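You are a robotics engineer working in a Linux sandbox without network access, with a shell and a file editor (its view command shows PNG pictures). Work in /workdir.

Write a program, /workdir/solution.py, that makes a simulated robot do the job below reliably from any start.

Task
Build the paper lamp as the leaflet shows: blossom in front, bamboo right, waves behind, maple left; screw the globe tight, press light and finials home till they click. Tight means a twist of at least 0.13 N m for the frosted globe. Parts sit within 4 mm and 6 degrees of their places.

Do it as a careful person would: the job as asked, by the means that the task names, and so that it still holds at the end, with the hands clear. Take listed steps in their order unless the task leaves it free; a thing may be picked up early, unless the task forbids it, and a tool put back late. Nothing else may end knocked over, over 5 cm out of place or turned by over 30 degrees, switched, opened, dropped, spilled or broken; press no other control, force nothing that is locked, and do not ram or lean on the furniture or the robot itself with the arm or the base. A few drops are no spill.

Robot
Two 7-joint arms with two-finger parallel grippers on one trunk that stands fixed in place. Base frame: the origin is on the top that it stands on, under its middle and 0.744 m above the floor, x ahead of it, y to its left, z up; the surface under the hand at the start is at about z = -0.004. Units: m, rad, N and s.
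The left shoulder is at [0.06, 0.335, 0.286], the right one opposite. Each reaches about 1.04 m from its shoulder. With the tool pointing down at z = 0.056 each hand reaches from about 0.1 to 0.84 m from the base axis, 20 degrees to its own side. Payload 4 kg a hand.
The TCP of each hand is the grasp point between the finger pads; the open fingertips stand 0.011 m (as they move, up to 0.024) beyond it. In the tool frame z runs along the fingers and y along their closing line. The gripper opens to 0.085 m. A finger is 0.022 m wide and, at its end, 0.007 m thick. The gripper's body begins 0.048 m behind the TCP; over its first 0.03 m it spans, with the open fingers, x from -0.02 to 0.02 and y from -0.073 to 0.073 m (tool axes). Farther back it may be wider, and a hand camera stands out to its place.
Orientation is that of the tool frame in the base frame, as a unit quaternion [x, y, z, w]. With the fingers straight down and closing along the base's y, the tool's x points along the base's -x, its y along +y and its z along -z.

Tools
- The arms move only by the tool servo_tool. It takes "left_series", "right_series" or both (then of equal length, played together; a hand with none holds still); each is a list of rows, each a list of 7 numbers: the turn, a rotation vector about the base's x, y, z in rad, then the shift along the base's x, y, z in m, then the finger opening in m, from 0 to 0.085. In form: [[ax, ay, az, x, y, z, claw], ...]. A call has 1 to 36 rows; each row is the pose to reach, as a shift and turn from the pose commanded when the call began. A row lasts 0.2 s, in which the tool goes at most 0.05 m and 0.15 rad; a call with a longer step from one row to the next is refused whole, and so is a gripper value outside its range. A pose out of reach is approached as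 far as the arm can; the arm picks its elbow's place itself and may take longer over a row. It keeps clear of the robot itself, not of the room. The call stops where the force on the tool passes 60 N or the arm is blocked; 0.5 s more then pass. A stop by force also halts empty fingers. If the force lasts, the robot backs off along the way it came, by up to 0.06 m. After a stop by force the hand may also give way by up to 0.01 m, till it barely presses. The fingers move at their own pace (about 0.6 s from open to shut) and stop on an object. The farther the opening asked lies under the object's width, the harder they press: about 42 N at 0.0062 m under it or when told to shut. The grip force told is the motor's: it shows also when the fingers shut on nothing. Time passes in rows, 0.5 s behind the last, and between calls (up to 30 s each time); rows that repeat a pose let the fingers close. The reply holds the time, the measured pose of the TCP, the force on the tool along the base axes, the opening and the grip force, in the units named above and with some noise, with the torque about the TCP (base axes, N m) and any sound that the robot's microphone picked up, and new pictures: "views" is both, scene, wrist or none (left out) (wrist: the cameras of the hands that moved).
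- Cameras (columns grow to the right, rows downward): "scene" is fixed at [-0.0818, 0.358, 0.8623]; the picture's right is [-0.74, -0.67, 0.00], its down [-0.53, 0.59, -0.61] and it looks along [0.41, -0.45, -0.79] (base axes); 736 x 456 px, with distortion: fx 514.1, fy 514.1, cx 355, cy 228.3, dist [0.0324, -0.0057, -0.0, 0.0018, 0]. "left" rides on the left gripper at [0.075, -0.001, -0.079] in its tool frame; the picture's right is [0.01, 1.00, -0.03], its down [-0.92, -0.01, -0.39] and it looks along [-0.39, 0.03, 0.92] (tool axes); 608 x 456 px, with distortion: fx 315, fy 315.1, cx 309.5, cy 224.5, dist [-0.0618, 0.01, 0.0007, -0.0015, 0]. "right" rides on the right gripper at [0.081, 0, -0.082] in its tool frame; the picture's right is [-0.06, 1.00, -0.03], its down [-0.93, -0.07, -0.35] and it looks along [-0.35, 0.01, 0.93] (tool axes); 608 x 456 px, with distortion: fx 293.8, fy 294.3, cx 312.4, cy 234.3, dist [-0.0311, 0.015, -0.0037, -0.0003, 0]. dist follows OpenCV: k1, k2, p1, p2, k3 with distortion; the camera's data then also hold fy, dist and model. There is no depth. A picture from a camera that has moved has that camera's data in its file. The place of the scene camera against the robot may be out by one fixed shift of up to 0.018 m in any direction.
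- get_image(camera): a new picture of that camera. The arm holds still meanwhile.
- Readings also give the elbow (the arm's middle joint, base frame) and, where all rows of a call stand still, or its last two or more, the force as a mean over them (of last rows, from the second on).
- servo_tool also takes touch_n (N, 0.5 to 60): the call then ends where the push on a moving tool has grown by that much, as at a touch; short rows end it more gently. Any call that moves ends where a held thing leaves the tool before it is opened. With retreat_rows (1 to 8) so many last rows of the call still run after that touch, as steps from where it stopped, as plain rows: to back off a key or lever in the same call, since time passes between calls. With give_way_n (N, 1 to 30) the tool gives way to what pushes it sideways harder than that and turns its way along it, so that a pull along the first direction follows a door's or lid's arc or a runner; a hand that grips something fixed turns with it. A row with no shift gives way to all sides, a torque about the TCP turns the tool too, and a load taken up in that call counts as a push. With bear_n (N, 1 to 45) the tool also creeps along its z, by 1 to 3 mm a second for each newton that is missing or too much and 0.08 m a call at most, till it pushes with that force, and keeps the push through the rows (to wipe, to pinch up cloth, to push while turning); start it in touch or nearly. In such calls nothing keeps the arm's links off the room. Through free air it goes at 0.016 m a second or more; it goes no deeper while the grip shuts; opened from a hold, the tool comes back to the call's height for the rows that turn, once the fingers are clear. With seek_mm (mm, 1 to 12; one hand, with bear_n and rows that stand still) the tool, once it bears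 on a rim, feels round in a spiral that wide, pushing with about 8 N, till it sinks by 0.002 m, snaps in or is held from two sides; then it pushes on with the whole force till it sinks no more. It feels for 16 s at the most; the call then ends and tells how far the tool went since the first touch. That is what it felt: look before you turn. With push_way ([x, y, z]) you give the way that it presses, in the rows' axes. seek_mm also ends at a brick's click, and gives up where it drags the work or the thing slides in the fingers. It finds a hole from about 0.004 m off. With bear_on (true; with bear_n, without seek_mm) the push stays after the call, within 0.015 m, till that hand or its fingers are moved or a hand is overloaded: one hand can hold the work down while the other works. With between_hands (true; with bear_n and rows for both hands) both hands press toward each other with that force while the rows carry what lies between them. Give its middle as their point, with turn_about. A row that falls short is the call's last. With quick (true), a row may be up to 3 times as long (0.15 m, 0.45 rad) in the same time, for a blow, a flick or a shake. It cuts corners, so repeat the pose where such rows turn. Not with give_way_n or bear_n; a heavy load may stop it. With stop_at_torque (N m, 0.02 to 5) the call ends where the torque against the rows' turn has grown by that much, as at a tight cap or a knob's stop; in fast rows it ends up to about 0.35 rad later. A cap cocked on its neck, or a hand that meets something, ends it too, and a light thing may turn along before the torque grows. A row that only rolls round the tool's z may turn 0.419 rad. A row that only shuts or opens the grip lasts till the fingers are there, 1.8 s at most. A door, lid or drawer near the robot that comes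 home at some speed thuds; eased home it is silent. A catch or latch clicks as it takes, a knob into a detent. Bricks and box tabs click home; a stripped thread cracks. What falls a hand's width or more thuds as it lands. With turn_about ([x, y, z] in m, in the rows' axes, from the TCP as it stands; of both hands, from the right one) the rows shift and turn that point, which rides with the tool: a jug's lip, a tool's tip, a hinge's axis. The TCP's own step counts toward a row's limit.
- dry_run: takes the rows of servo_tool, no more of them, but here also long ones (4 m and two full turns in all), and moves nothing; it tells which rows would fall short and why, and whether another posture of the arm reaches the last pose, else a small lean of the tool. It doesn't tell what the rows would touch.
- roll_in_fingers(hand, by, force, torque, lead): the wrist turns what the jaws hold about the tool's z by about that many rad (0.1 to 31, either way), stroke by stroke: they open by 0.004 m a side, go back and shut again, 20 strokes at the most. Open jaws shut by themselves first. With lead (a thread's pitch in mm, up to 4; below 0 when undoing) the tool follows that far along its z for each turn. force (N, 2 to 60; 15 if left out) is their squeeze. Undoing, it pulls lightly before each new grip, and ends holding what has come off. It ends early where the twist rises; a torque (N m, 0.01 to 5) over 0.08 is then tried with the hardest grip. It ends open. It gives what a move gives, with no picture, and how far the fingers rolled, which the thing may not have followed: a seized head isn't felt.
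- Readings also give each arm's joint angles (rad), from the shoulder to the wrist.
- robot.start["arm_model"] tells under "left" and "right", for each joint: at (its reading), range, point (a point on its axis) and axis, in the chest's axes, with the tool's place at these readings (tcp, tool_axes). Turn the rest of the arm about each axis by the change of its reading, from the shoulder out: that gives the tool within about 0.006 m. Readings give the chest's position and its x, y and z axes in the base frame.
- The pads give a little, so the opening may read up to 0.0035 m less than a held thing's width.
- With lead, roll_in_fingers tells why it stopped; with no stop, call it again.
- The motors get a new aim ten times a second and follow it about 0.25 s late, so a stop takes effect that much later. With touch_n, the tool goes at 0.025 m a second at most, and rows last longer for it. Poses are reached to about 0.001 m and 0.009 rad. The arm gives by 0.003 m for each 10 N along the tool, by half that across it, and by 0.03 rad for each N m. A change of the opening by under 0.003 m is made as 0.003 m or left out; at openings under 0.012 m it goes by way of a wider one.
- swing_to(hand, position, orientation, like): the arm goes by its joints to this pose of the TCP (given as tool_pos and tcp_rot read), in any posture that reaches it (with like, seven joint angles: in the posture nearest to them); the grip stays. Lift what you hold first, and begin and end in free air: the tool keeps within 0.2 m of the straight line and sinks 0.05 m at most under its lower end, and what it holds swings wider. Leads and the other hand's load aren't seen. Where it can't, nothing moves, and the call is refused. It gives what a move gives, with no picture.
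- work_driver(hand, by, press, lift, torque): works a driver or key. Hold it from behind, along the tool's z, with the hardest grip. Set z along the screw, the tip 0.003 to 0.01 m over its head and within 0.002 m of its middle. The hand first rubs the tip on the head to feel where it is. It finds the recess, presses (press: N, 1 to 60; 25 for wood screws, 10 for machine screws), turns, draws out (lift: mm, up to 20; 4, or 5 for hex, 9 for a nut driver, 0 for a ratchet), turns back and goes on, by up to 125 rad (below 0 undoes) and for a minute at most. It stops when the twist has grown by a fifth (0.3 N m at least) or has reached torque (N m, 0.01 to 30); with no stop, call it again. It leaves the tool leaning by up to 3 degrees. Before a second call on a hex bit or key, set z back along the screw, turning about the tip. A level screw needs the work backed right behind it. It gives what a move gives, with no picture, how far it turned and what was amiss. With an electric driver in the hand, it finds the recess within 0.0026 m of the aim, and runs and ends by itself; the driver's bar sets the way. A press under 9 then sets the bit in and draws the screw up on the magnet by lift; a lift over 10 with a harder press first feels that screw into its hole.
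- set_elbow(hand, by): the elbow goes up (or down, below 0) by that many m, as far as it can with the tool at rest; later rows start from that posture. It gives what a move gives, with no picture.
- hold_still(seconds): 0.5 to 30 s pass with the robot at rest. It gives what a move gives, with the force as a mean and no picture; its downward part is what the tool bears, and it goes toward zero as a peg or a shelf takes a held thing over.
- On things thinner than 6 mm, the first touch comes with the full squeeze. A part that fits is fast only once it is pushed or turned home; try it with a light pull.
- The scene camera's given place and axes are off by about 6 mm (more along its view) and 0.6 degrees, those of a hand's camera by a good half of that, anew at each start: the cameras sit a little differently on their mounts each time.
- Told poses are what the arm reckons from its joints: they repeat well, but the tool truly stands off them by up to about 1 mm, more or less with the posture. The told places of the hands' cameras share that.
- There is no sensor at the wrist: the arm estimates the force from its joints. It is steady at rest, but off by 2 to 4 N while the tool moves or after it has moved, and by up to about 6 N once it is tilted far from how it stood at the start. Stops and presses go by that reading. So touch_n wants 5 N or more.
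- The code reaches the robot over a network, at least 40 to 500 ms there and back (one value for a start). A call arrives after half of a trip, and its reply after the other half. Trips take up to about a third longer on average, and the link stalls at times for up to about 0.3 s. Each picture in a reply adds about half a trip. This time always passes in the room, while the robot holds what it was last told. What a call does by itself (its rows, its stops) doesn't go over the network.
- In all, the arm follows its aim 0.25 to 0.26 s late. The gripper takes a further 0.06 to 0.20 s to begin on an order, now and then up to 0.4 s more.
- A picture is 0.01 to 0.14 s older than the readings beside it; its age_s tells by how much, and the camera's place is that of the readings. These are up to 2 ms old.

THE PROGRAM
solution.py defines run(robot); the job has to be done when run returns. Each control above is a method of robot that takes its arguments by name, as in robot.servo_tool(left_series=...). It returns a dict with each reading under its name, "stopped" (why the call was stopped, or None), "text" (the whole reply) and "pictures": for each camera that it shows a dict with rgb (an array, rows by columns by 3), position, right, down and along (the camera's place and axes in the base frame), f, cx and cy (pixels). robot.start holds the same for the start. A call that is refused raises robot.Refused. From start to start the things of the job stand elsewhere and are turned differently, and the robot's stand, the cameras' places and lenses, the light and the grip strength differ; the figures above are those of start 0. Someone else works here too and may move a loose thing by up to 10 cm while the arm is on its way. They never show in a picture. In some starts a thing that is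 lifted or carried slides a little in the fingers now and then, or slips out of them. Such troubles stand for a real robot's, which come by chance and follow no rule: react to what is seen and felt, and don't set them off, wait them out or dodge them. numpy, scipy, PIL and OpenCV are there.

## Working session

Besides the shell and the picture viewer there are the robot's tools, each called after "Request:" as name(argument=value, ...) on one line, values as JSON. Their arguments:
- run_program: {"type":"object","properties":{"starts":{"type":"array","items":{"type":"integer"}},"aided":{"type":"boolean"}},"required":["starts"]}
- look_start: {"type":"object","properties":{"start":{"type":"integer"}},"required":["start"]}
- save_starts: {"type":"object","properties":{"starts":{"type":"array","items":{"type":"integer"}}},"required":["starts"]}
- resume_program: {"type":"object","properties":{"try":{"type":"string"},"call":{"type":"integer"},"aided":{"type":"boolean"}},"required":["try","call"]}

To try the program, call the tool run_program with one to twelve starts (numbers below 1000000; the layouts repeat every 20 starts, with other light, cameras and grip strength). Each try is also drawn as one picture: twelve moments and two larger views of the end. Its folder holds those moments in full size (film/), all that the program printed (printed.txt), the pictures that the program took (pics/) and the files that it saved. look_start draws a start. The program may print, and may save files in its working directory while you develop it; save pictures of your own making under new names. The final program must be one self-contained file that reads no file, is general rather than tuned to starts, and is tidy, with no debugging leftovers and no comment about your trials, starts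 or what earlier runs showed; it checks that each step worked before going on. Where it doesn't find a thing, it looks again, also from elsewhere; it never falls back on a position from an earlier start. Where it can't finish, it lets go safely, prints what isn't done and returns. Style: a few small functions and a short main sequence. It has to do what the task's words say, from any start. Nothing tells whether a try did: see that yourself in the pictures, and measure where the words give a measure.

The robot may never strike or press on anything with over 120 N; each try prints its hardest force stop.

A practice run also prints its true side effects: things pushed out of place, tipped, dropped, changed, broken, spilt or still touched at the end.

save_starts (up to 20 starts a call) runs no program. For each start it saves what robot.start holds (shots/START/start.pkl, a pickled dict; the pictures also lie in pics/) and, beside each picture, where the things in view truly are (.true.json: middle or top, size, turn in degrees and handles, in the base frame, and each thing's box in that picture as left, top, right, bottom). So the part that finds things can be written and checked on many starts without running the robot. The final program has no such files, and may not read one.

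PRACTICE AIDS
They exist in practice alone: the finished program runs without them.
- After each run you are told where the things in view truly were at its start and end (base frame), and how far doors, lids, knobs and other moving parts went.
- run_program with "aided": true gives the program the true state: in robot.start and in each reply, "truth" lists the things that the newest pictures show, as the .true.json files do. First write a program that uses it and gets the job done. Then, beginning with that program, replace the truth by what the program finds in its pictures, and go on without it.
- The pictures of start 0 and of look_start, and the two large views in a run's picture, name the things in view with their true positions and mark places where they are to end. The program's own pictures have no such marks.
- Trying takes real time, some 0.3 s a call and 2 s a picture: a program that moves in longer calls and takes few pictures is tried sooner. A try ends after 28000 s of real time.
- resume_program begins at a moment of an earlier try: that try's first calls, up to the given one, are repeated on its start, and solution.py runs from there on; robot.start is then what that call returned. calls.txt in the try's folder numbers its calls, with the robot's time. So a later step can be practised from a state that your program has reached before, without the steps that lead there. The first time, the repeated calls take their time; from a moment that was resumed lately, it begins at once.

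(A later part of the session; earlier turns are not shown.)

```bash
cd /workdir && wc -l dev/*.py && cat dev/build.sh
```

```text
    94 dev/a_arm.py
   269 dev/b_vis.py
   235 dev/c_parts.py
    12 dev/crop.py
   162 dev/d_arm.py
    17 dev/e1.py
    17 dev/e2.py
    28 dev/e3.py
    54 dev/e4.py
    23 dev/e5.py
    29 dev/e6.py
    11 dev/e7.py
    27 dev/e8.py
   285 dev/e_bench.py
    13 dev/ed.py
   332 dev/f_steps.py
    51 dev/geo.py
    37 dev/geo2.py
    70 dev/h.py
    17 dev/mont.py
    12 dev/moves.py
   191 dev/old_arm_e5.py
   168 dev/old_lib.py
    14 dev/side.py
    14 dev/sv.py
    17 dev/t_conf.py
    20 dev/t_find.py
    31 dev/t_plan.py
    17 dev/t_refit.py
     8 dev/t_show.py
    16 dev/t_slide.py
    43 dev/t_yaw.py
    16 dev/t_yaw0.py
    87 dev/x_dbg.py
    44 dev/xlib.py
  2481 total
#!/bin/bash
cd /workdir
if [ "$1" = dbg ]; then (echo 'import os; os.environ["OPENBLAS_NUM_THREADS"]="1"'; cat dev/[a-g]_*.py dev/x_dbg.py $2) > solution.py; else cat dev/[a-g]_*.py | grep -v '#dbg$' > solution.py; fi
python3 -m py_compile solution.py && wc -l solution.py; d=bak/$(date +%d%H%M); mkdir -p $d; cp dev/[a-g]_*.py $d
```

```bash
cd /workdir && cat dev/a_arm.py dev/b_vis.py
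```

```text
"""Builds the paper lamp as its leaflet shows, with the hand cameras as the only eyes."""
import collections
import copy
import functools
import itertools

import cv2
import numpy as np
from scipy.spatial import ConvexHull
from scipy.spatial.transform import Rotation

X, Y, UP = np.eye(3)
OPEN = 0.085


class Mishap(Exception):
    """A step did not go as planned."""


class Lost(Mishap):
    """A part of some kind has to be looked for near a point."""

    def __init__(self, text, kind, point):
        super().__init__(text)
        self.kind, self.point = kind, point


# ---------------------------------------------------------------- geometry

def vec(*v):
    return np.array(v, float)


def length(v):
    return np.linalg.norm(v, axis=-1)


def unit(v):
    return v / (length(v)[..., None] + 1e-12)


def turn(v):
    return Rotation.from_rotvec(v).as_matrix()


def rotvec(R):
    return cv2.Rodrigues(R)[0].ravel()


def wrap(a, period=2 * np.pi):
    return (a + period / 2) % period - period / 2


def arc(a, b):
    """Rotation vector of the shortest turn from direction a to direction b."""
    c = np.cross(a, b)
    return unit(c) * np.arctan2(length(c), a @ b)


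class Pose:
    def __init__(self, p=(0, 0, 0), R=np.eye(3)):
        self.p, self.R = np.array(p, float), R

    def __matmul__(self, other):
        return Pose(self(other.p), self.R @ other.R)

    def __call__(self, points):
        return np.asarray(points) @ self.R.T + self.p

    def __add__(self, shift):
        return Pose(self.p + shift, self.R)

    @property
    def inv(self):
        return Pose(-self.p @ self.R, self.R.T)

    def nudged(self, twist):
        return self @ Pose(twist[:3], turn(twist[3:6]))


def down(yaw=0.0, lean=(0, 0, 0)):
    """Tool axes with the fingers down, turned by yaw and then leant."""
    return turn(lean) @ turn(UP * yaw) @ np.diag([-1.0, 1.0, -1.0])


def yaw_and_lean(R):
    lean = arc(-UP, R[:, 2])
    y = turn(-lean) @ R[:, 1]
    return np.arctan2(-y[0], y[1]), lean


def fingertip(opening):
    """How far the fingertips stand beyond the TCP."""
    return np.sqrt(0.0572**2 - (opening / 2 - 0.0053)**2) - 0.0326


# ---------------------------------------------------------------- shapes

def block(size, z, x=0.0, y=0.0):
    """Corners of a box that stands at height z, in mm."""
    return [(x + a * size[0] / 2, y + b * size[1] / 2, z + c * size[2]) for a in (-1, 1) for b in (-1, 1) for c in (0, 1)]


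def circle(r, z, x=0.0, y=0.0, n=20):
    a = (np.arange(n) + 0.5) * 2 * np.pi / n
    r = r / np.cos(np.pi / n) ** (1 if n == 4 else 0.5)
    return [(x + r * np.cos(t), y + r * np.sin(t), z) for t in a]


def turned(*profile):
    return [c for r, z in profile for c in circle(r, z)]


class Shape:
    """A part as convex solids and the rims of its holes, with points along all their edges."""

    def __init__(self, scale, solids, rims=(), least=1):
        self.scale, self.planes, self.corners, rows = scale, [], [], []

        def edge(a, b, n1, n2, rim):
            n = max(least, round(length(b - a) / 0.003))
            rows.extend(np.r_[a + (b - a) * f, unit(b - a), n1, n2, rim] for f in (np.arange(n) + 0.5) / n)

        for corners in solids:
            hull = ConvexHull(np.array(corners) * scale / 1000)
            self.corners.append(hull.points)
            self.planes.append(np.unique(hull.equations.round(7), axis=0))
            for i, neighbours in enumerate(hull.neighbors):
                for k, j in enumerate(neighbours):
                    n1, n2 = hull.equations[[i, j], :3]
                    if i < j and n1 @ n2 < 0.9999:
                        edge(*hull.points[np.delete(hull.simplices[i], k)], n1, n2, 0)
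        for rim in rims:
            rim = np.array(rim) * scale / 1000
            for a, b in zip(rim, np.roll(rim, -1, 0)):
                edge(a, b, UP, np.cross(UP, unit(b - a)), 1)
        rows = np.array(rows)
        self.points, self.along, self.n1, self.n2 = np.split(rows[:, :12], 4, axis=1)
        self.rim = rows[:, 12] > 0
        self.size = np.ptp(np.concatenate(self.corners), axis=0)

    def first_hit(self, eye, rays):
        """How far each ray from the eye goes before it meets the shape."""
        first = np.full(len(rays), np.inf)
        for planes in self.planes:
            slope = rays @ planes[:, :3].T
            t = -(planes[:, :3] @ eye + planes[:, 3]) / np.where(np.abs(slope) < 1e-9, 1e-9, slope)
            enter, leave = np.where(slope < -1e-9, t, 0).max(1), np.where(slope >= -1e-9, t, np.inf).min(1)
            first = np.where(enter < leave, np.minimum(first, enter), first)
        return first

    def gap(self, points):
        """About how far the points lie outside the shape."""
        return np.min([(points @ planes[:, :3].T + planes[:, 3]).max(-1) for planes in self.planes], 0)

    def outline(self, eye):
        """The edge points that show as an outline from the eye, and their outward ways."""
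        ray = unit(self.points - eye)
        f1, f2 = (self.n1 * ray).sum(1), (self.n2 * ray).sum(1)
        keep = np.where(self.rim, f1 < 0, f1 * f2 < 0)
        points, ray, rim = self.points[keep], ray[keep], self.rim[keep]
        out = np.cross(ray, self.along[keep])
        slant = length(out)
        out = unit(out) * np.sign((out * (self.n2[keep] + self.n1[keep] * ~rim[:, None])).sum(1))[:, None]
        beside = points + np.where(rim[:, None], UP, out) * 0.0006 - eye
        behind = self.first_hit(eye, unit(beside)) - length(beside)
        keep = (behind > np.where(rim, 0, 0.004)) & (slant > 0.2)
        return points[keep], out[keep]


CORNERS = [(1, -1), (1, 1), (-1, -1), (-1, 1)]


def base_shape(scale):
    holes = [circle(9.5, 30, 50 * a, 50 * b, n=4) for a, b in CORNERS] + [circle(18.55, 30, n=36)]
    shape = Shape(scale, [block((137.8, 137.8, 30), 0)], holes + [circle(68.9, 30, n=4)[::-1]])
    shape.n2[~shape.rim] = shape.n1[~shape.rim]
    return shape


# ---------------------------------------------------------------- seeing

def sample(image, uv):
    uv = uv.astype(np.float32)
    return cv2.remap(image, uv[..., 0], uv[..., 1], cv2.INTER_LINEAR, borderMode=cv2.BORDER_REPLICATE)


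def hue(colour):
    return np.log(colour[..., :2] / colour[..., 1:])


# Ranges of log red/green and log green/blue against the base's wood, and of log brightness against the picture.
STUFFS = {
    "wood": [(-0.15, 0.7), (-0.6, 1.2), (-9, -0.4)],
    "shaded wood": [(-0.45, 0.7), (-0.6, 1.2), (-9, -0.6)],
    "brass": [(-0.2, 0.9), (0.8, 9), (-9, 9)],
    "white": [(-1.6, -0.4), (-1.2, 0.4), (0.7, 9)],
    "pale": [(-1.2, -0.1), (-0.9, 0.9), (-0.3, 9)],
    "red": [(0.35, 9), (-0.7, 9), (-9, 9)],
}
# Stuffs that outshine the tray: in which channel, within how many pixels, and by how much (log).
BRIGHTER = {"white": (2, 75, 1.0), "pale": (1, 15, 0.3)}


class View:
    """A picture of a hand camera, in linear light."""

    def __init__(self, arm, picture):
        self.arm, self.tool, self.width, self.lens = arm, arm.tool, arm.width, picture
        self.load = [Part(arm.load.kind, arm.tool @ arm.load.pose)] if arm.load else []
        self.image = cv2.GaussianBlur((picture["rgb"] / np.float32(255)) ** 2.2, (0, 0), 0.7) + 0.001
        self.level = np.median(self.image[:300:4, ::4, 1])
        self.clear = np.pad(np.ones(np.subtract(self.image.shape[:2], 8), np.float32), 4)
        tip, gap = fingertip(self.width), self.width / 2
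        levels = [(0.0125, gap - 0.001, gap + 0.012, tip + 0.001), (0.0125, gap - 0.001, gap + 0.018, tip - 0.034),
                  (0.021, gap, gap + 0.034, tip - 0.04), (0.021, 0.008, 0.075, -0.06), (0.03, -0.01, 0.075, -0.061),
                  (0.05, -0.01, 0.075, -0.07)]
        for side, pair in itertools.product((-1, 1), zip(levels, levels[1:])):
            corners = [(a * x, side * y, z) for x, *ys, z in pair for y in ys for a in (-1, 1)]
            self.paint(self.clear, self.tool(corners), 0)

    @property
    def camera(self):
        return self.tool @ self.arm.mount

    def from_tool(self):
        """The same picture with the tool's frame as the world."""
        view = copy.copy(self)
        view.tool, view.load = Pose(), []
        return view

    def project(self, points):
        local = self.camera.inv(points)
        x, y = np.moveaxis(local[..., :2] / np.maximum(local[..., 2:], 0.005), -1, 0)
        k1, k2, p1, p2, k3 = self.lens["dist"]
        r = np.minimum(x * x + y * y, 2.5)
        gain = 1 + r * (k1 + r * (k2 + r * k3)) + 2 * (p1 * y + p2 * x)
        return np.stack([self.lens["f"] * (x * gain + p2 * r) + self.lens["cx"] - 0.5,
                         self.lens["fy"] * (y * gain + p1 * r) + self.lens["cy"] - 0.5], -1)

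    def paint(self, image, corners, value):
        cv2.fillConvexPoly(image, cv2.convexHull((self.project(corners) * 8).astype(np.int32)), value, shift=3)

    def across(self, points, out, steps):
        """Pixel size at each point, and the picture places along its outward way."""
        pixel = self.camera.inv(points)[:, 2] / self.lens["f"]
        return pixel, self.project(points[:, None] + (out * pixel[:, None])[:, None] * steps[:, None])

    def edges(self, points, out, reach, stuff=None):
        """How many pixels outward of each point its edge lies, how plain that edge is, and the pixel's size."""
        steps = np.arange(-reach - 3, reach + 3.1, 0.5)
        pixel, uv = self.across(points, out, steps)
        colour = sample(self.image, uv)
        slope = length(colour[:, 6:-4] - colour[:, 4:-6])
        left, peak, right = slope[:, :-2], slope[:, 1:-1], slope[:, 2:]
        plain = length(np.sqrt(colour[:, 9:-3]) - np.sqrt(colour[:, 3:-9]))
        plain = plain / (plain + 0.05) * ((peak >= left) & (peak > right))
        if stuff:
            like = self.likeness(colour, stuff)
            plain = plain * (0.2 + 0.8 * like[:, 2:-10] * (1 - 0.5 * like[:, 10:-2]))
        best = np.arange(len(points)), np.argmax(plain * np.exp(-0.5 * (steps[6:-6] / reach)**2), 1)
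        fine = (left - right)[best] / np.minimum((left - 2 * peak + right)[best], -1e-9)
        return steps[6:-6][best[1]] + 0.25 * np.clip(fine, -1, 1), plain[best], pixel

    def likeness(self, colour, stuff):
        """How much colours look like a stuff, from 0 to 1."""
        red, green, blue = np.moveaxis(np.log(colour), -1, 0)
        tones, like = (red - green - self.arm.wood[0], green - blue - self.arm.wood[1], green - np.log(self.level)), 1
        for tone, (low, high), soft in zip(tones, STUFFS[stuff], (0.3, 0.5, 0.7)):
            like = like * np.clip(np.minimum(tone - low, high - tone) / soft + 0.5, 0, 1)
        return like

    def colours(self, points):
        return sample(self.image, self.project(points)[None])[0]

    def shows(self, points, others=()):
        seen = sample(self.clear, self.project(points)[None])[0] > 0.99
        for other in (*self.load, *others):
            seen &= ~other.hides(self.camera.p, points)
        return seen


def twist_rows(pose, points, out):
    """How a small shift and turn of a pose move its points along their outward ways."""
    out = out @ pose.R
    return np.hstack([out, np.cross(pose.inv(points), out)])


def robust_step(rows, misses, weights, spread, sofar, reach):
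    """Least squares that discounts outliers; spread is how far each unknown may stray in all."""
    rows, step = rows * spread, np.zeros(len(spread))
    for _ in range(6):
        w = weights / (1 + ((misses - rows @ step) / (reach / 3))**2)
        step = np.linalg.solve((rows.T * w) @ rows + np.eye(len(step)), (rows.T * w) @ misses - sofar / (spread + 1e-12))
    return step * spread


def pad_edges(view):
    """Points on the sharp edges of the open finger pads, and the ways across them."""
    tip, gap, rows = fingertip(view.width), view.width / 2, []
    for side, f in itertools.product((-1, 1), np.linspace(0, 1, 8)):
        z = tip - 0.01 - 0.022 * f
        rows += [(0.014 * f - 0.007, side * gap, tip, *X), (-0.011, side * gap, z, *UP),
                 (0.011, side * (gap + 0.00164), z, *UP), (0.011, side * (gap + 0.00665), z, *UP),
                 (0.011, side * (gap + 0.0026 + 0.003 * f), tip - 0.0374, *Y)]
    points, along = np.split(np.array(rows), 2, axis=1)
    return view.tool(points), unit(np.cross(points - view.arm.mount.p, along)) @ view.tool.R.T


def mount_from_pads(arm, views):
    """Shifts the camera's mount to where the pads' edges show best."""
    for step in (0.0012, 0.0004):
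        shifts = np.array(list(itertools.product(range(-8, 9), range(-8, 9), range(-12, 13, 2)))) * step
        shifts, score = shifts @ turn(arc(UP, -unit(arm.mount.p))).T, 0
        for view in views:
            points, out = pad_edges(view)
            points = points - (shifts @ view.tool.R.T)[:, None]
            a, b = (np.log(sample(view.image, view.project(points + out * d)).sum(-1) + 0.003) for d in (-0.0007, 0.0007))
            score = score + np.minimum(np.abs(a - b), 0.8).sum(1)
        arm.mount = arm.mount + shifts[np.argmax(score)]


def calibrate(arm, views, base, scale):
    """Fits the camera's mount, the lamp base's pose and the kit's scale to views of the base and the pads."""
    spread, sofar = np.r_[[0.005] * 3, [0.01] * 3, [0.02] * 3, 0, 0, 0.2, 0.1], np.zeros(13)
    for reach in (8, 8, 6, 4, 3, 2, 1.5, 1.5):
        shape, found = base_shape(scale), []
        for view in views:
            local, out = shape.outline(base.inv(view.camera.p))
            seen = view.shows(base(local))
            points, out = base(local[seen]), out[seen] @ base.R.T
            growth = (out * (points - base(UP * 0.03 * scale))).sum(1)
            for points, out, own in ((points, out, np.c_[twist_rows(base, points, out), growth]), (*pad_edges(view), 0)):
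                miss, plain, pixel = view.edges(points, out, reach if np.ndim(own) else 2)
                rows = np.c_[-twist_rows(view.camera, points, out), own + np.zeros((len(out), 7))] / pixel[:, None]
                found.append((rows, miss, plain))
        rows, miss, plain = map(np.concatenate, zip(*found))
        step = robust_step(rows, miss, plain, spread, sofar, reach)
        sofar += step
        arm.mount, base = arm.mount.nudged(step), base.nudged(step[6:]) + -UP * 0.03 * scale * step[12]
        scale *= 1 + step[12]
    return base, scale, np.mean((np.abs(miss) < 0.7) & (plain > 0.2))


def ground(middle, half, cell, z):
    """A level grid of points."""
    x, y = (m + np.arange(-round(h / cell), round(h / cell) + 1) * cell for m, h in zip(middle, half))
    return np.stack(np.meshgrid(x, y, [z], indexing="ij"), -1)[:, :, 0]


def spot_base(view):
    """Match, rough pose and scale of the lamp base, from its five dark holes."""
    grid = ground((0.32, 0), (0.3, 0.45), 0.002, 0.026)
    image = np.log(sample(view.image[..., 0].copy(), view.project(grid)) + 0.01)
    image += np.random.default_rng(0).normal(0, 0.1, image.shape).astype(np.float32)
    found = []
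    for yaw, scale in itertools.product(np.arange(-0.78, 0.78, 0.08), (0.92, 1, 1.08)):
        x, y, _ = np.moveaxis(np.abs(ground((0, 0), (0.1, 0.1), 0.002, 0) @ turn(UP * yaw)) / scale, -1, 0)
        wood = (np.hypot(x, y) > 0.0185) & (np.maximum(abs(x - 0.05), abs(y - 0.05)) > 0.0095)
        match = cv2.matchTemplate(image, np.float32(wood), cv2.TM_CCOEFF_NORMED, mask=np.float32(np.maximum(x, y) < 0.064))
        _, best, _, (j, i) = cv2.minMaxLoc(match)
        found.append((best, Pose(grid[i + 50, j + 50] - UP * 0.03, turn(UP * yaw)), scale))
    return max(found, key=lambda f: f[0])
```

```bash
cd /workdir && cat dev/c_parts.py
```

```text
# ---------------------------------------------------------------- the parts

CELL, TRAY = 0.002, 0.006
LYING = turn(Y * np.pi / 2)


# Where each part is gripped (mm): its width there, the height on it, and how far the fingertips may reach past.
GRIPS = {"light": (35.2, 37, [10]), "globe": (33.3, 26, [10]), "post": (17.8, 130, [14, 1]), "slat": (4.5, 27, [7]),
         "panel": (4.5, 93, [10]), "frame": (13.8, 39, [10]), "finial": (19.8, 10, [7, 4.5, 1.5])}


class Kind:
    """A sort of part; period is the turn that leaves it as it was (0: any), cuts are its telling heights."""

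    def __init__(self, name, count, shape, stuff, period, cuts=(0.3, 0.5, 0.7)):
        self.name, self.count, self.shape, self.stuff, self.period, self.cuts = name, count, shape, stuff, period, cuts
        self.middle = UP * shape.size[2] / 2
        width, height, depths = GRIPS.get(name, (0, 0, []))
        self.width, self.grip, self.depths = width * shape.scale / 1000, UP * height * shape.scale / 1000, vec(*depths) / 1000

    def rests(self):
        """The ways it can rest on a floor, with its middle over the origin."""
        step = min(np.pi / 8, 0.007 / self.shape.size[0])
        poses = [Pose(R=turn(UP * yaw)) for yaw in np.arange(0, self.period + 0.01, step)]
        if not self.period:
            lying = Pose((-self.middle[2], 0, self.shape.size[0] / 2), LYING)
            poses += [Pose(R=turn(UP * yaw)) @ lying for yaw in np.arange(16) * np.pi / 8]
        return poses


class Part:
    def __init__(self, kind, pose, score=1.0):
        self.kind, self.shape, self.pose, self.score, self.just_seen = kind, kind.shape, pose, score, False

    @property
    def middle(self):
        return self.pose(self.kind.middle)

    @property
    def corners(self):
        return self.pose(np.concatenate(self.shape.corners))

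    @property
    def upright(self):
        return self.pose.R[2, 2] > 0.9

    def hides(self, eye, points):
        rays = unit(points - eye)
        if length(np.cross(rays, self.middle - eye)).min(initial=1) > length(self.shape.size) / 2:
            return np.zeros(len(points), bool)
        return self.shape.first_hit(self.pose.inv(eye), rays @ self.pose.R) < length(points - eye) - 0.001


def kit_kinds(scale):
    def board(height):
        return Shape(scale, [block((88.6, 4.4, height), 0)], least=4)

    plate = [block(size, 0, *np.multiply(at, side)) for side in (-1, 1)
             for size, at in (((128, 24, 8), (0, 52)), ((24, 128, 8), (52, 0)))]
    handle = [block((110, 14, 14), 32), block((10, 12, 24), 8, -45), block((10, 12, 24), 8, 45)]
    frame = Shape(scale, plate + handle, [circle(3.8, 8, 50 * a, 50 * b, n=12) for a, b in CORNERS])
    light = Shape(scale, [turned((17.2, 0), (18, 1.5), (18, 46)), turned((5, 46), (4.5, 57))])
    globe = Shape(scale, [turned((15, 0), (15, 14)), turned((15, 13.5), (16.8, 18), (16.8, 34), (11, 44), (2, 52))])
    post = Shape(scale, [block((18, 18, 152), 0), turned((3, 152), (3, 170.5), (2.2, 172))])
    kinds = [Kind("pin", 0, Shape(scale, [turned((3, 0), (3, 18.5), (2.2, 20))]), "brass", 0),
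             Kind("holder", 0, Shape(scale, [block((33, 33, 21), 0)]), None, np.pi / 2),
             Kind("base", 0, base_shape(scale), None, np.pi / 2),
             Kind("post", 4, post, "shaded wood", np.pi / 2, (0.3, 0.6, 0.85)),
             Kind("panel", 4, board(101), "pale", np.pi, (0.99,)),
             Kind("frame", 1, frame, "wood", np.pi, (0.1, 0.85)),
             Kind("globe", 1, globe, "white", 0),
             Kind("light", 1, light, "white", 0, (0.5, 0.75, 0.8)),
             Kind("slat", 4, board(32), "red", np.pi, (0.6, 0.9)),
             Kind("finial", 4, Shape(scale, [turned((10, 0), (10, 14.5), (1, 23.5))]), "brass", 0)]
    return {kind.name: kind for kind in kinds}


def fit(part, views, spread, others=(), reaches=(6, 4, 2, 1.5), lowest=-1, riders=()):
    """The part moved to where its outline, and those of its riders, lie on edges; spread limits each shift and turn."""
    pivot, sofar = Pose(part.middle), np.zeros(7)
    for reach in reaches:
        shift, found, count = pivot @ Pose(-part.middle), [], 5
        for view, piece in itertools.product(views, (part, *riders)):
            pose = shift @ piece.pose
            points, out = piece.shape.outline(pose.inv(view.camera.p))
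            points, out = pose(points[points[:, 2] > lowest]), out[points[:, 2] > lowest] @ pose.R.T
            if not len(points):
                continue
            seen = view.shows(points, [other for other in others if other is not piece])
            count += 0.7 * seen.sum() + 0.3 * view.shows(points).sum()
            if seen.any():
                miss, plain, pixel = view.edges(points[seen], out[seen], reach, piece.kind.stuff)
                found.append((twist_rows(pivot, points[seen], out[seen]) / pixel[:, None], miss - sofar[6], plain))
        if not found:
            return Part(part.kind, part.pose, 0)
        rows, miss, plain = map(np.concatenate, zip(*found))
        rows = np.c_[rows, np.ones(len(rows))]
        step = robust_step(rows, miss, plain, np.r_[spread, 0.1], sofar, reach)
        pivot, sofar = pivot.nudged(step), sofar + step
    return Part(part.kind, pivot @ Pose(-part.middle) @ part.pose, np.sum(plain / (1 + (miss - rows @ step)**4)) / count)


def slide(load, views):
    """How far a load has slid along the pads, by the edges that such a slide moves."""
    way = unit(-views[0].tool.R[2] * (1, 0, 1))
    steps = ground((0, 0.006), (0.004, 0.008), 0.0005, 0).reshape(-1, 3)[:, :2]
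    shifts, score = steps @ [np.cross(Y, way), way], 0
    for view in map(View.from_tool, views):
        points, out = load.shape.outline(load.pose.inv(view.camera.p))
        points, out = load.pose(points), out @ load.pose.R.T
        telling = np.flatnonzero((np.abs(out[:, 1]) < 0.7) & view.shows(points))
        for i in telling[::1 + len(telling) // 40]:
            miss, plain, _ = view.edges(points[i] + shifts, out[i], 1.5)
            score = score + plain / (1 + miss**2)
    return shifts[np.argmax(score / (1 + length(steps / (0.006, 0.025))**2))]


def stuff_map(view, kind, others):
    """Where a picture shows the kind's stuff (as a log likelihood), and where it can tell."""
    like, clear = view.likeness(view.image, kind.stuff), view.clear.copy()
    if kind.stuff in BRIGHTER:
        channel, span, rise = BRIGHTER[kind.stuff]
        like *= np.minimum(cv2.morphologyEx(np.log(view.image[..., channel]), cv2.MORPH_TOPHAT, np.ones((span, span))) / rise, 1)
    for other in others:
        for corners in other.shape.corners:
            view.paint(clear, other.pose(corners), 0)
    return np.dstack([clear * np.log(0.1 + 0.9 * like), clear])


def match_maps(kind, views, grid, others):
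    """For each way of resting and each place on the floor, how well the kind's cross-sections match all views."""
    seen = [(view, stuff_map(view, kind, others)) for view in views]
    near = ground((0, 0), [length(kind.shape.size[:2 if kind.period else 3]) / 2 + 0.012] * 2, CELL, 0)
    layers, maps = {}, []
    for rest in kind.rests():
        maps.append(0)
        for z in np.round(2 * rest(kind.middle)[2] * vec(*kind.cuts), 4):
            if z not in layers:
                total = sum(sample(image, view.project(grid + UP * z)) for view, image in seen)
                layers[z] = np.exp((total[..., 0] - 0.7) / (total[..., 1] + 0.3))
            gap = kind.shape.gap(rest.inv(near + UP * z))
            inside, around = gap < 0.0005, (gap > 0.002) & (gap < 0.008)
            maps[-1] += cv2.filter2D(layers[z], -1, inside / inside.sum() - around / around.sum()) / len(kind.cuts)
    return np.array(maps)


def ink(panel, views, others):
    """How the hue of a panel's print differs from its paper, on average."""
    size, total, count = panel.shape.size, np.zeros(2), 20
    points = panel.pose(ground((0, 0.55 * size[2]), size[[0, 2]] * 0.35, 0.003, 0).reshape(-1, 3)[:, [0, 2, 1]])
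    for view in views:
        colours = view.colours(points)[view.shows(points, others)]
        if len(colours) > 50 and abs(unit(view.camera.p - panel.middle) @ panel.pose.R[:, 1]) > 0.15:
            tint = hue(colours) - np.median(hue(colours[np.argsort(-colours.sum(1))[:len(colours) // 5]]), 0)
            total, count = total + tint[length(tint) > 0.25].sum(0), count + len(tint)
    return total / count


def marked(part, views, others):
    """How well the marks show that tell a part from its look-alikes: a print, or brass on top or round about."""
    if part.kind.name == "panel":
        return min(1, 0.5 + 8 * length(ink(part, views, others)))
    points = part.pose(np.outer(np.linspace(0.88, 0.97, 4), part.shape.size * UP))
    if part.kind.name == "finial":
        points = part.middle + circle(0.017, 0)
    colours = np.concatenate([view.colours(points)[view.shows(points, others)] for view in views])
    brass = views[0].likeness(colours, "brass").sum() / (len(colours) + 1)
    weights = {"post": 0.5 + 0.7 * brass, "light": 0.7 + 0.5 * brass, "globe": 1 - brass, "finial": (1 - brass)**2}
    return weights.get(part.kind.name, 1)


def squared(post, views, others):
    """The post turned so that the dark lines of its grooves lie in the middles of its faces."""
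    turns = turn(np.outer(np.radians(np.arange(360)), UP))
    across = vec(*itertools.product([9], (-4.5, 0, 4.5), range(35, 140, 13))) * post.shape.scale / 1000
    points, score = post.pose(across @ turns.transpose(0, 2, 1)).reshape(-1, 3), 0
    for view in views:
        tone = np.log(view.colours(points).sum(1)).reshape(360, 3, -1)
        dip = (np.minimum(tone[:, 0], tone[:, 2]) - tone[:, 1]) * view.shows(points, others).reshape(360, 3, -1).all(1)
        facing = turns[:, :, 0] @ unit(post.pose.inv(view.camera.p) * (1, 1, 0))
        score = score + (dip.sum(1) * np.clip(4 * facing - 1, 0, 1)).reshape(4, 90).sum(0)
    return Part(post.kind, post.pose @ Pose(R=turns[np.argmax(score)]))


def settle(part, views, others):
    """Fits a part that rests on the top, perhaps with its foot in a holder."""
    name = part.kind.name
    height, tilt = 0.002 if name == "finial" else 0.0004, 0.005 if name in ("panel", "finial") else 0.001
    spread, lowest = (0.01, 0.01, height, tilt, tilt), 0.016 if part.upright and name in ("post", "slat", "panel") else -1
    part = fit(part, views, (*spread, 0.3), others, lowest=lowest)
    for _ in range(2 * (name == "post" and part.upright)):
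        part = fit(squared(part, views, others), views, (*spread, 0), others, (4, 1.5), lowest)
    part.score *= marked(part, views, others)
    return part


def best_of(parts):
    return max(parts, key=lambda part: part.score)


def polish(part, views, others, floors):
    """Tries a part on floors that much higher or lower, and a post also turned."""
    eye = np.mean([view.camera.p for view in views], 0) - part.middle
    if part.kind.name == "post" and part.upright:
        part = best_of([part, settle(Part(part.kind, part.pose @ Pose(R=turn(UP * 0.8))), views, others)])
    rival = best_of([part] + [settle(Part(part.kind, part.pose + eye * step / eye[2]), views, others) for step in floors])
    return rival if rival.score > (1.6 if part.kind.name in ("slat", "post") else 1.07) * part.score else part


def find(kind, views, grid, others, floors=(-TRAY,)):
    """The likeliest part of a kind on the grid's floor, apart from the other parts."""
    def nearest_views(point):
        return sorted(views, key=lambda view: length(view.camera.p - point) - view.shows(point[None], others)[0])[:5]

    maps, rests, found = match_maps(kind, views, grid, others), kind.rests(), []
    for _ in range(6):
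        spot = grid[np.unravel_index(maps.argmax(), maps.shape)[1:]]
        away = length(grid - spot)
        match, spots = maps[:, away < 0.015], grid[away < 0.015]
        maps[:, away < (0.015 if kind.period else 0.6 * kind.shape.size[2])] = -1
        ranks = np.argsort(-match.max(1))[:2]
        if not kind.period:
            best = np.argmax(match[1:].max(1))
            ranks = [0, 1 + best, 1 + (best + 8) % 16]
        for r in ranks:
            found.append(settle(Part(kind, rests[r] + spots[match[r].argmax()]), nearest_views(spot + kind.middle), others))
            found[-1].weight = np.clip(match.max() / (0.45 if kind.name == "slat" else 0.25), 0, 1)
            found[-1].score *= found[-1].weight
        if best_of(found).score > 0.45:
            break
    best = best_of(found)
    part = polish(settle(best, nearest_views(best.middle), others), nearest_views(best.middle), others, floors)
    return Part(kind, part.pose, part.score * best.weight)
```

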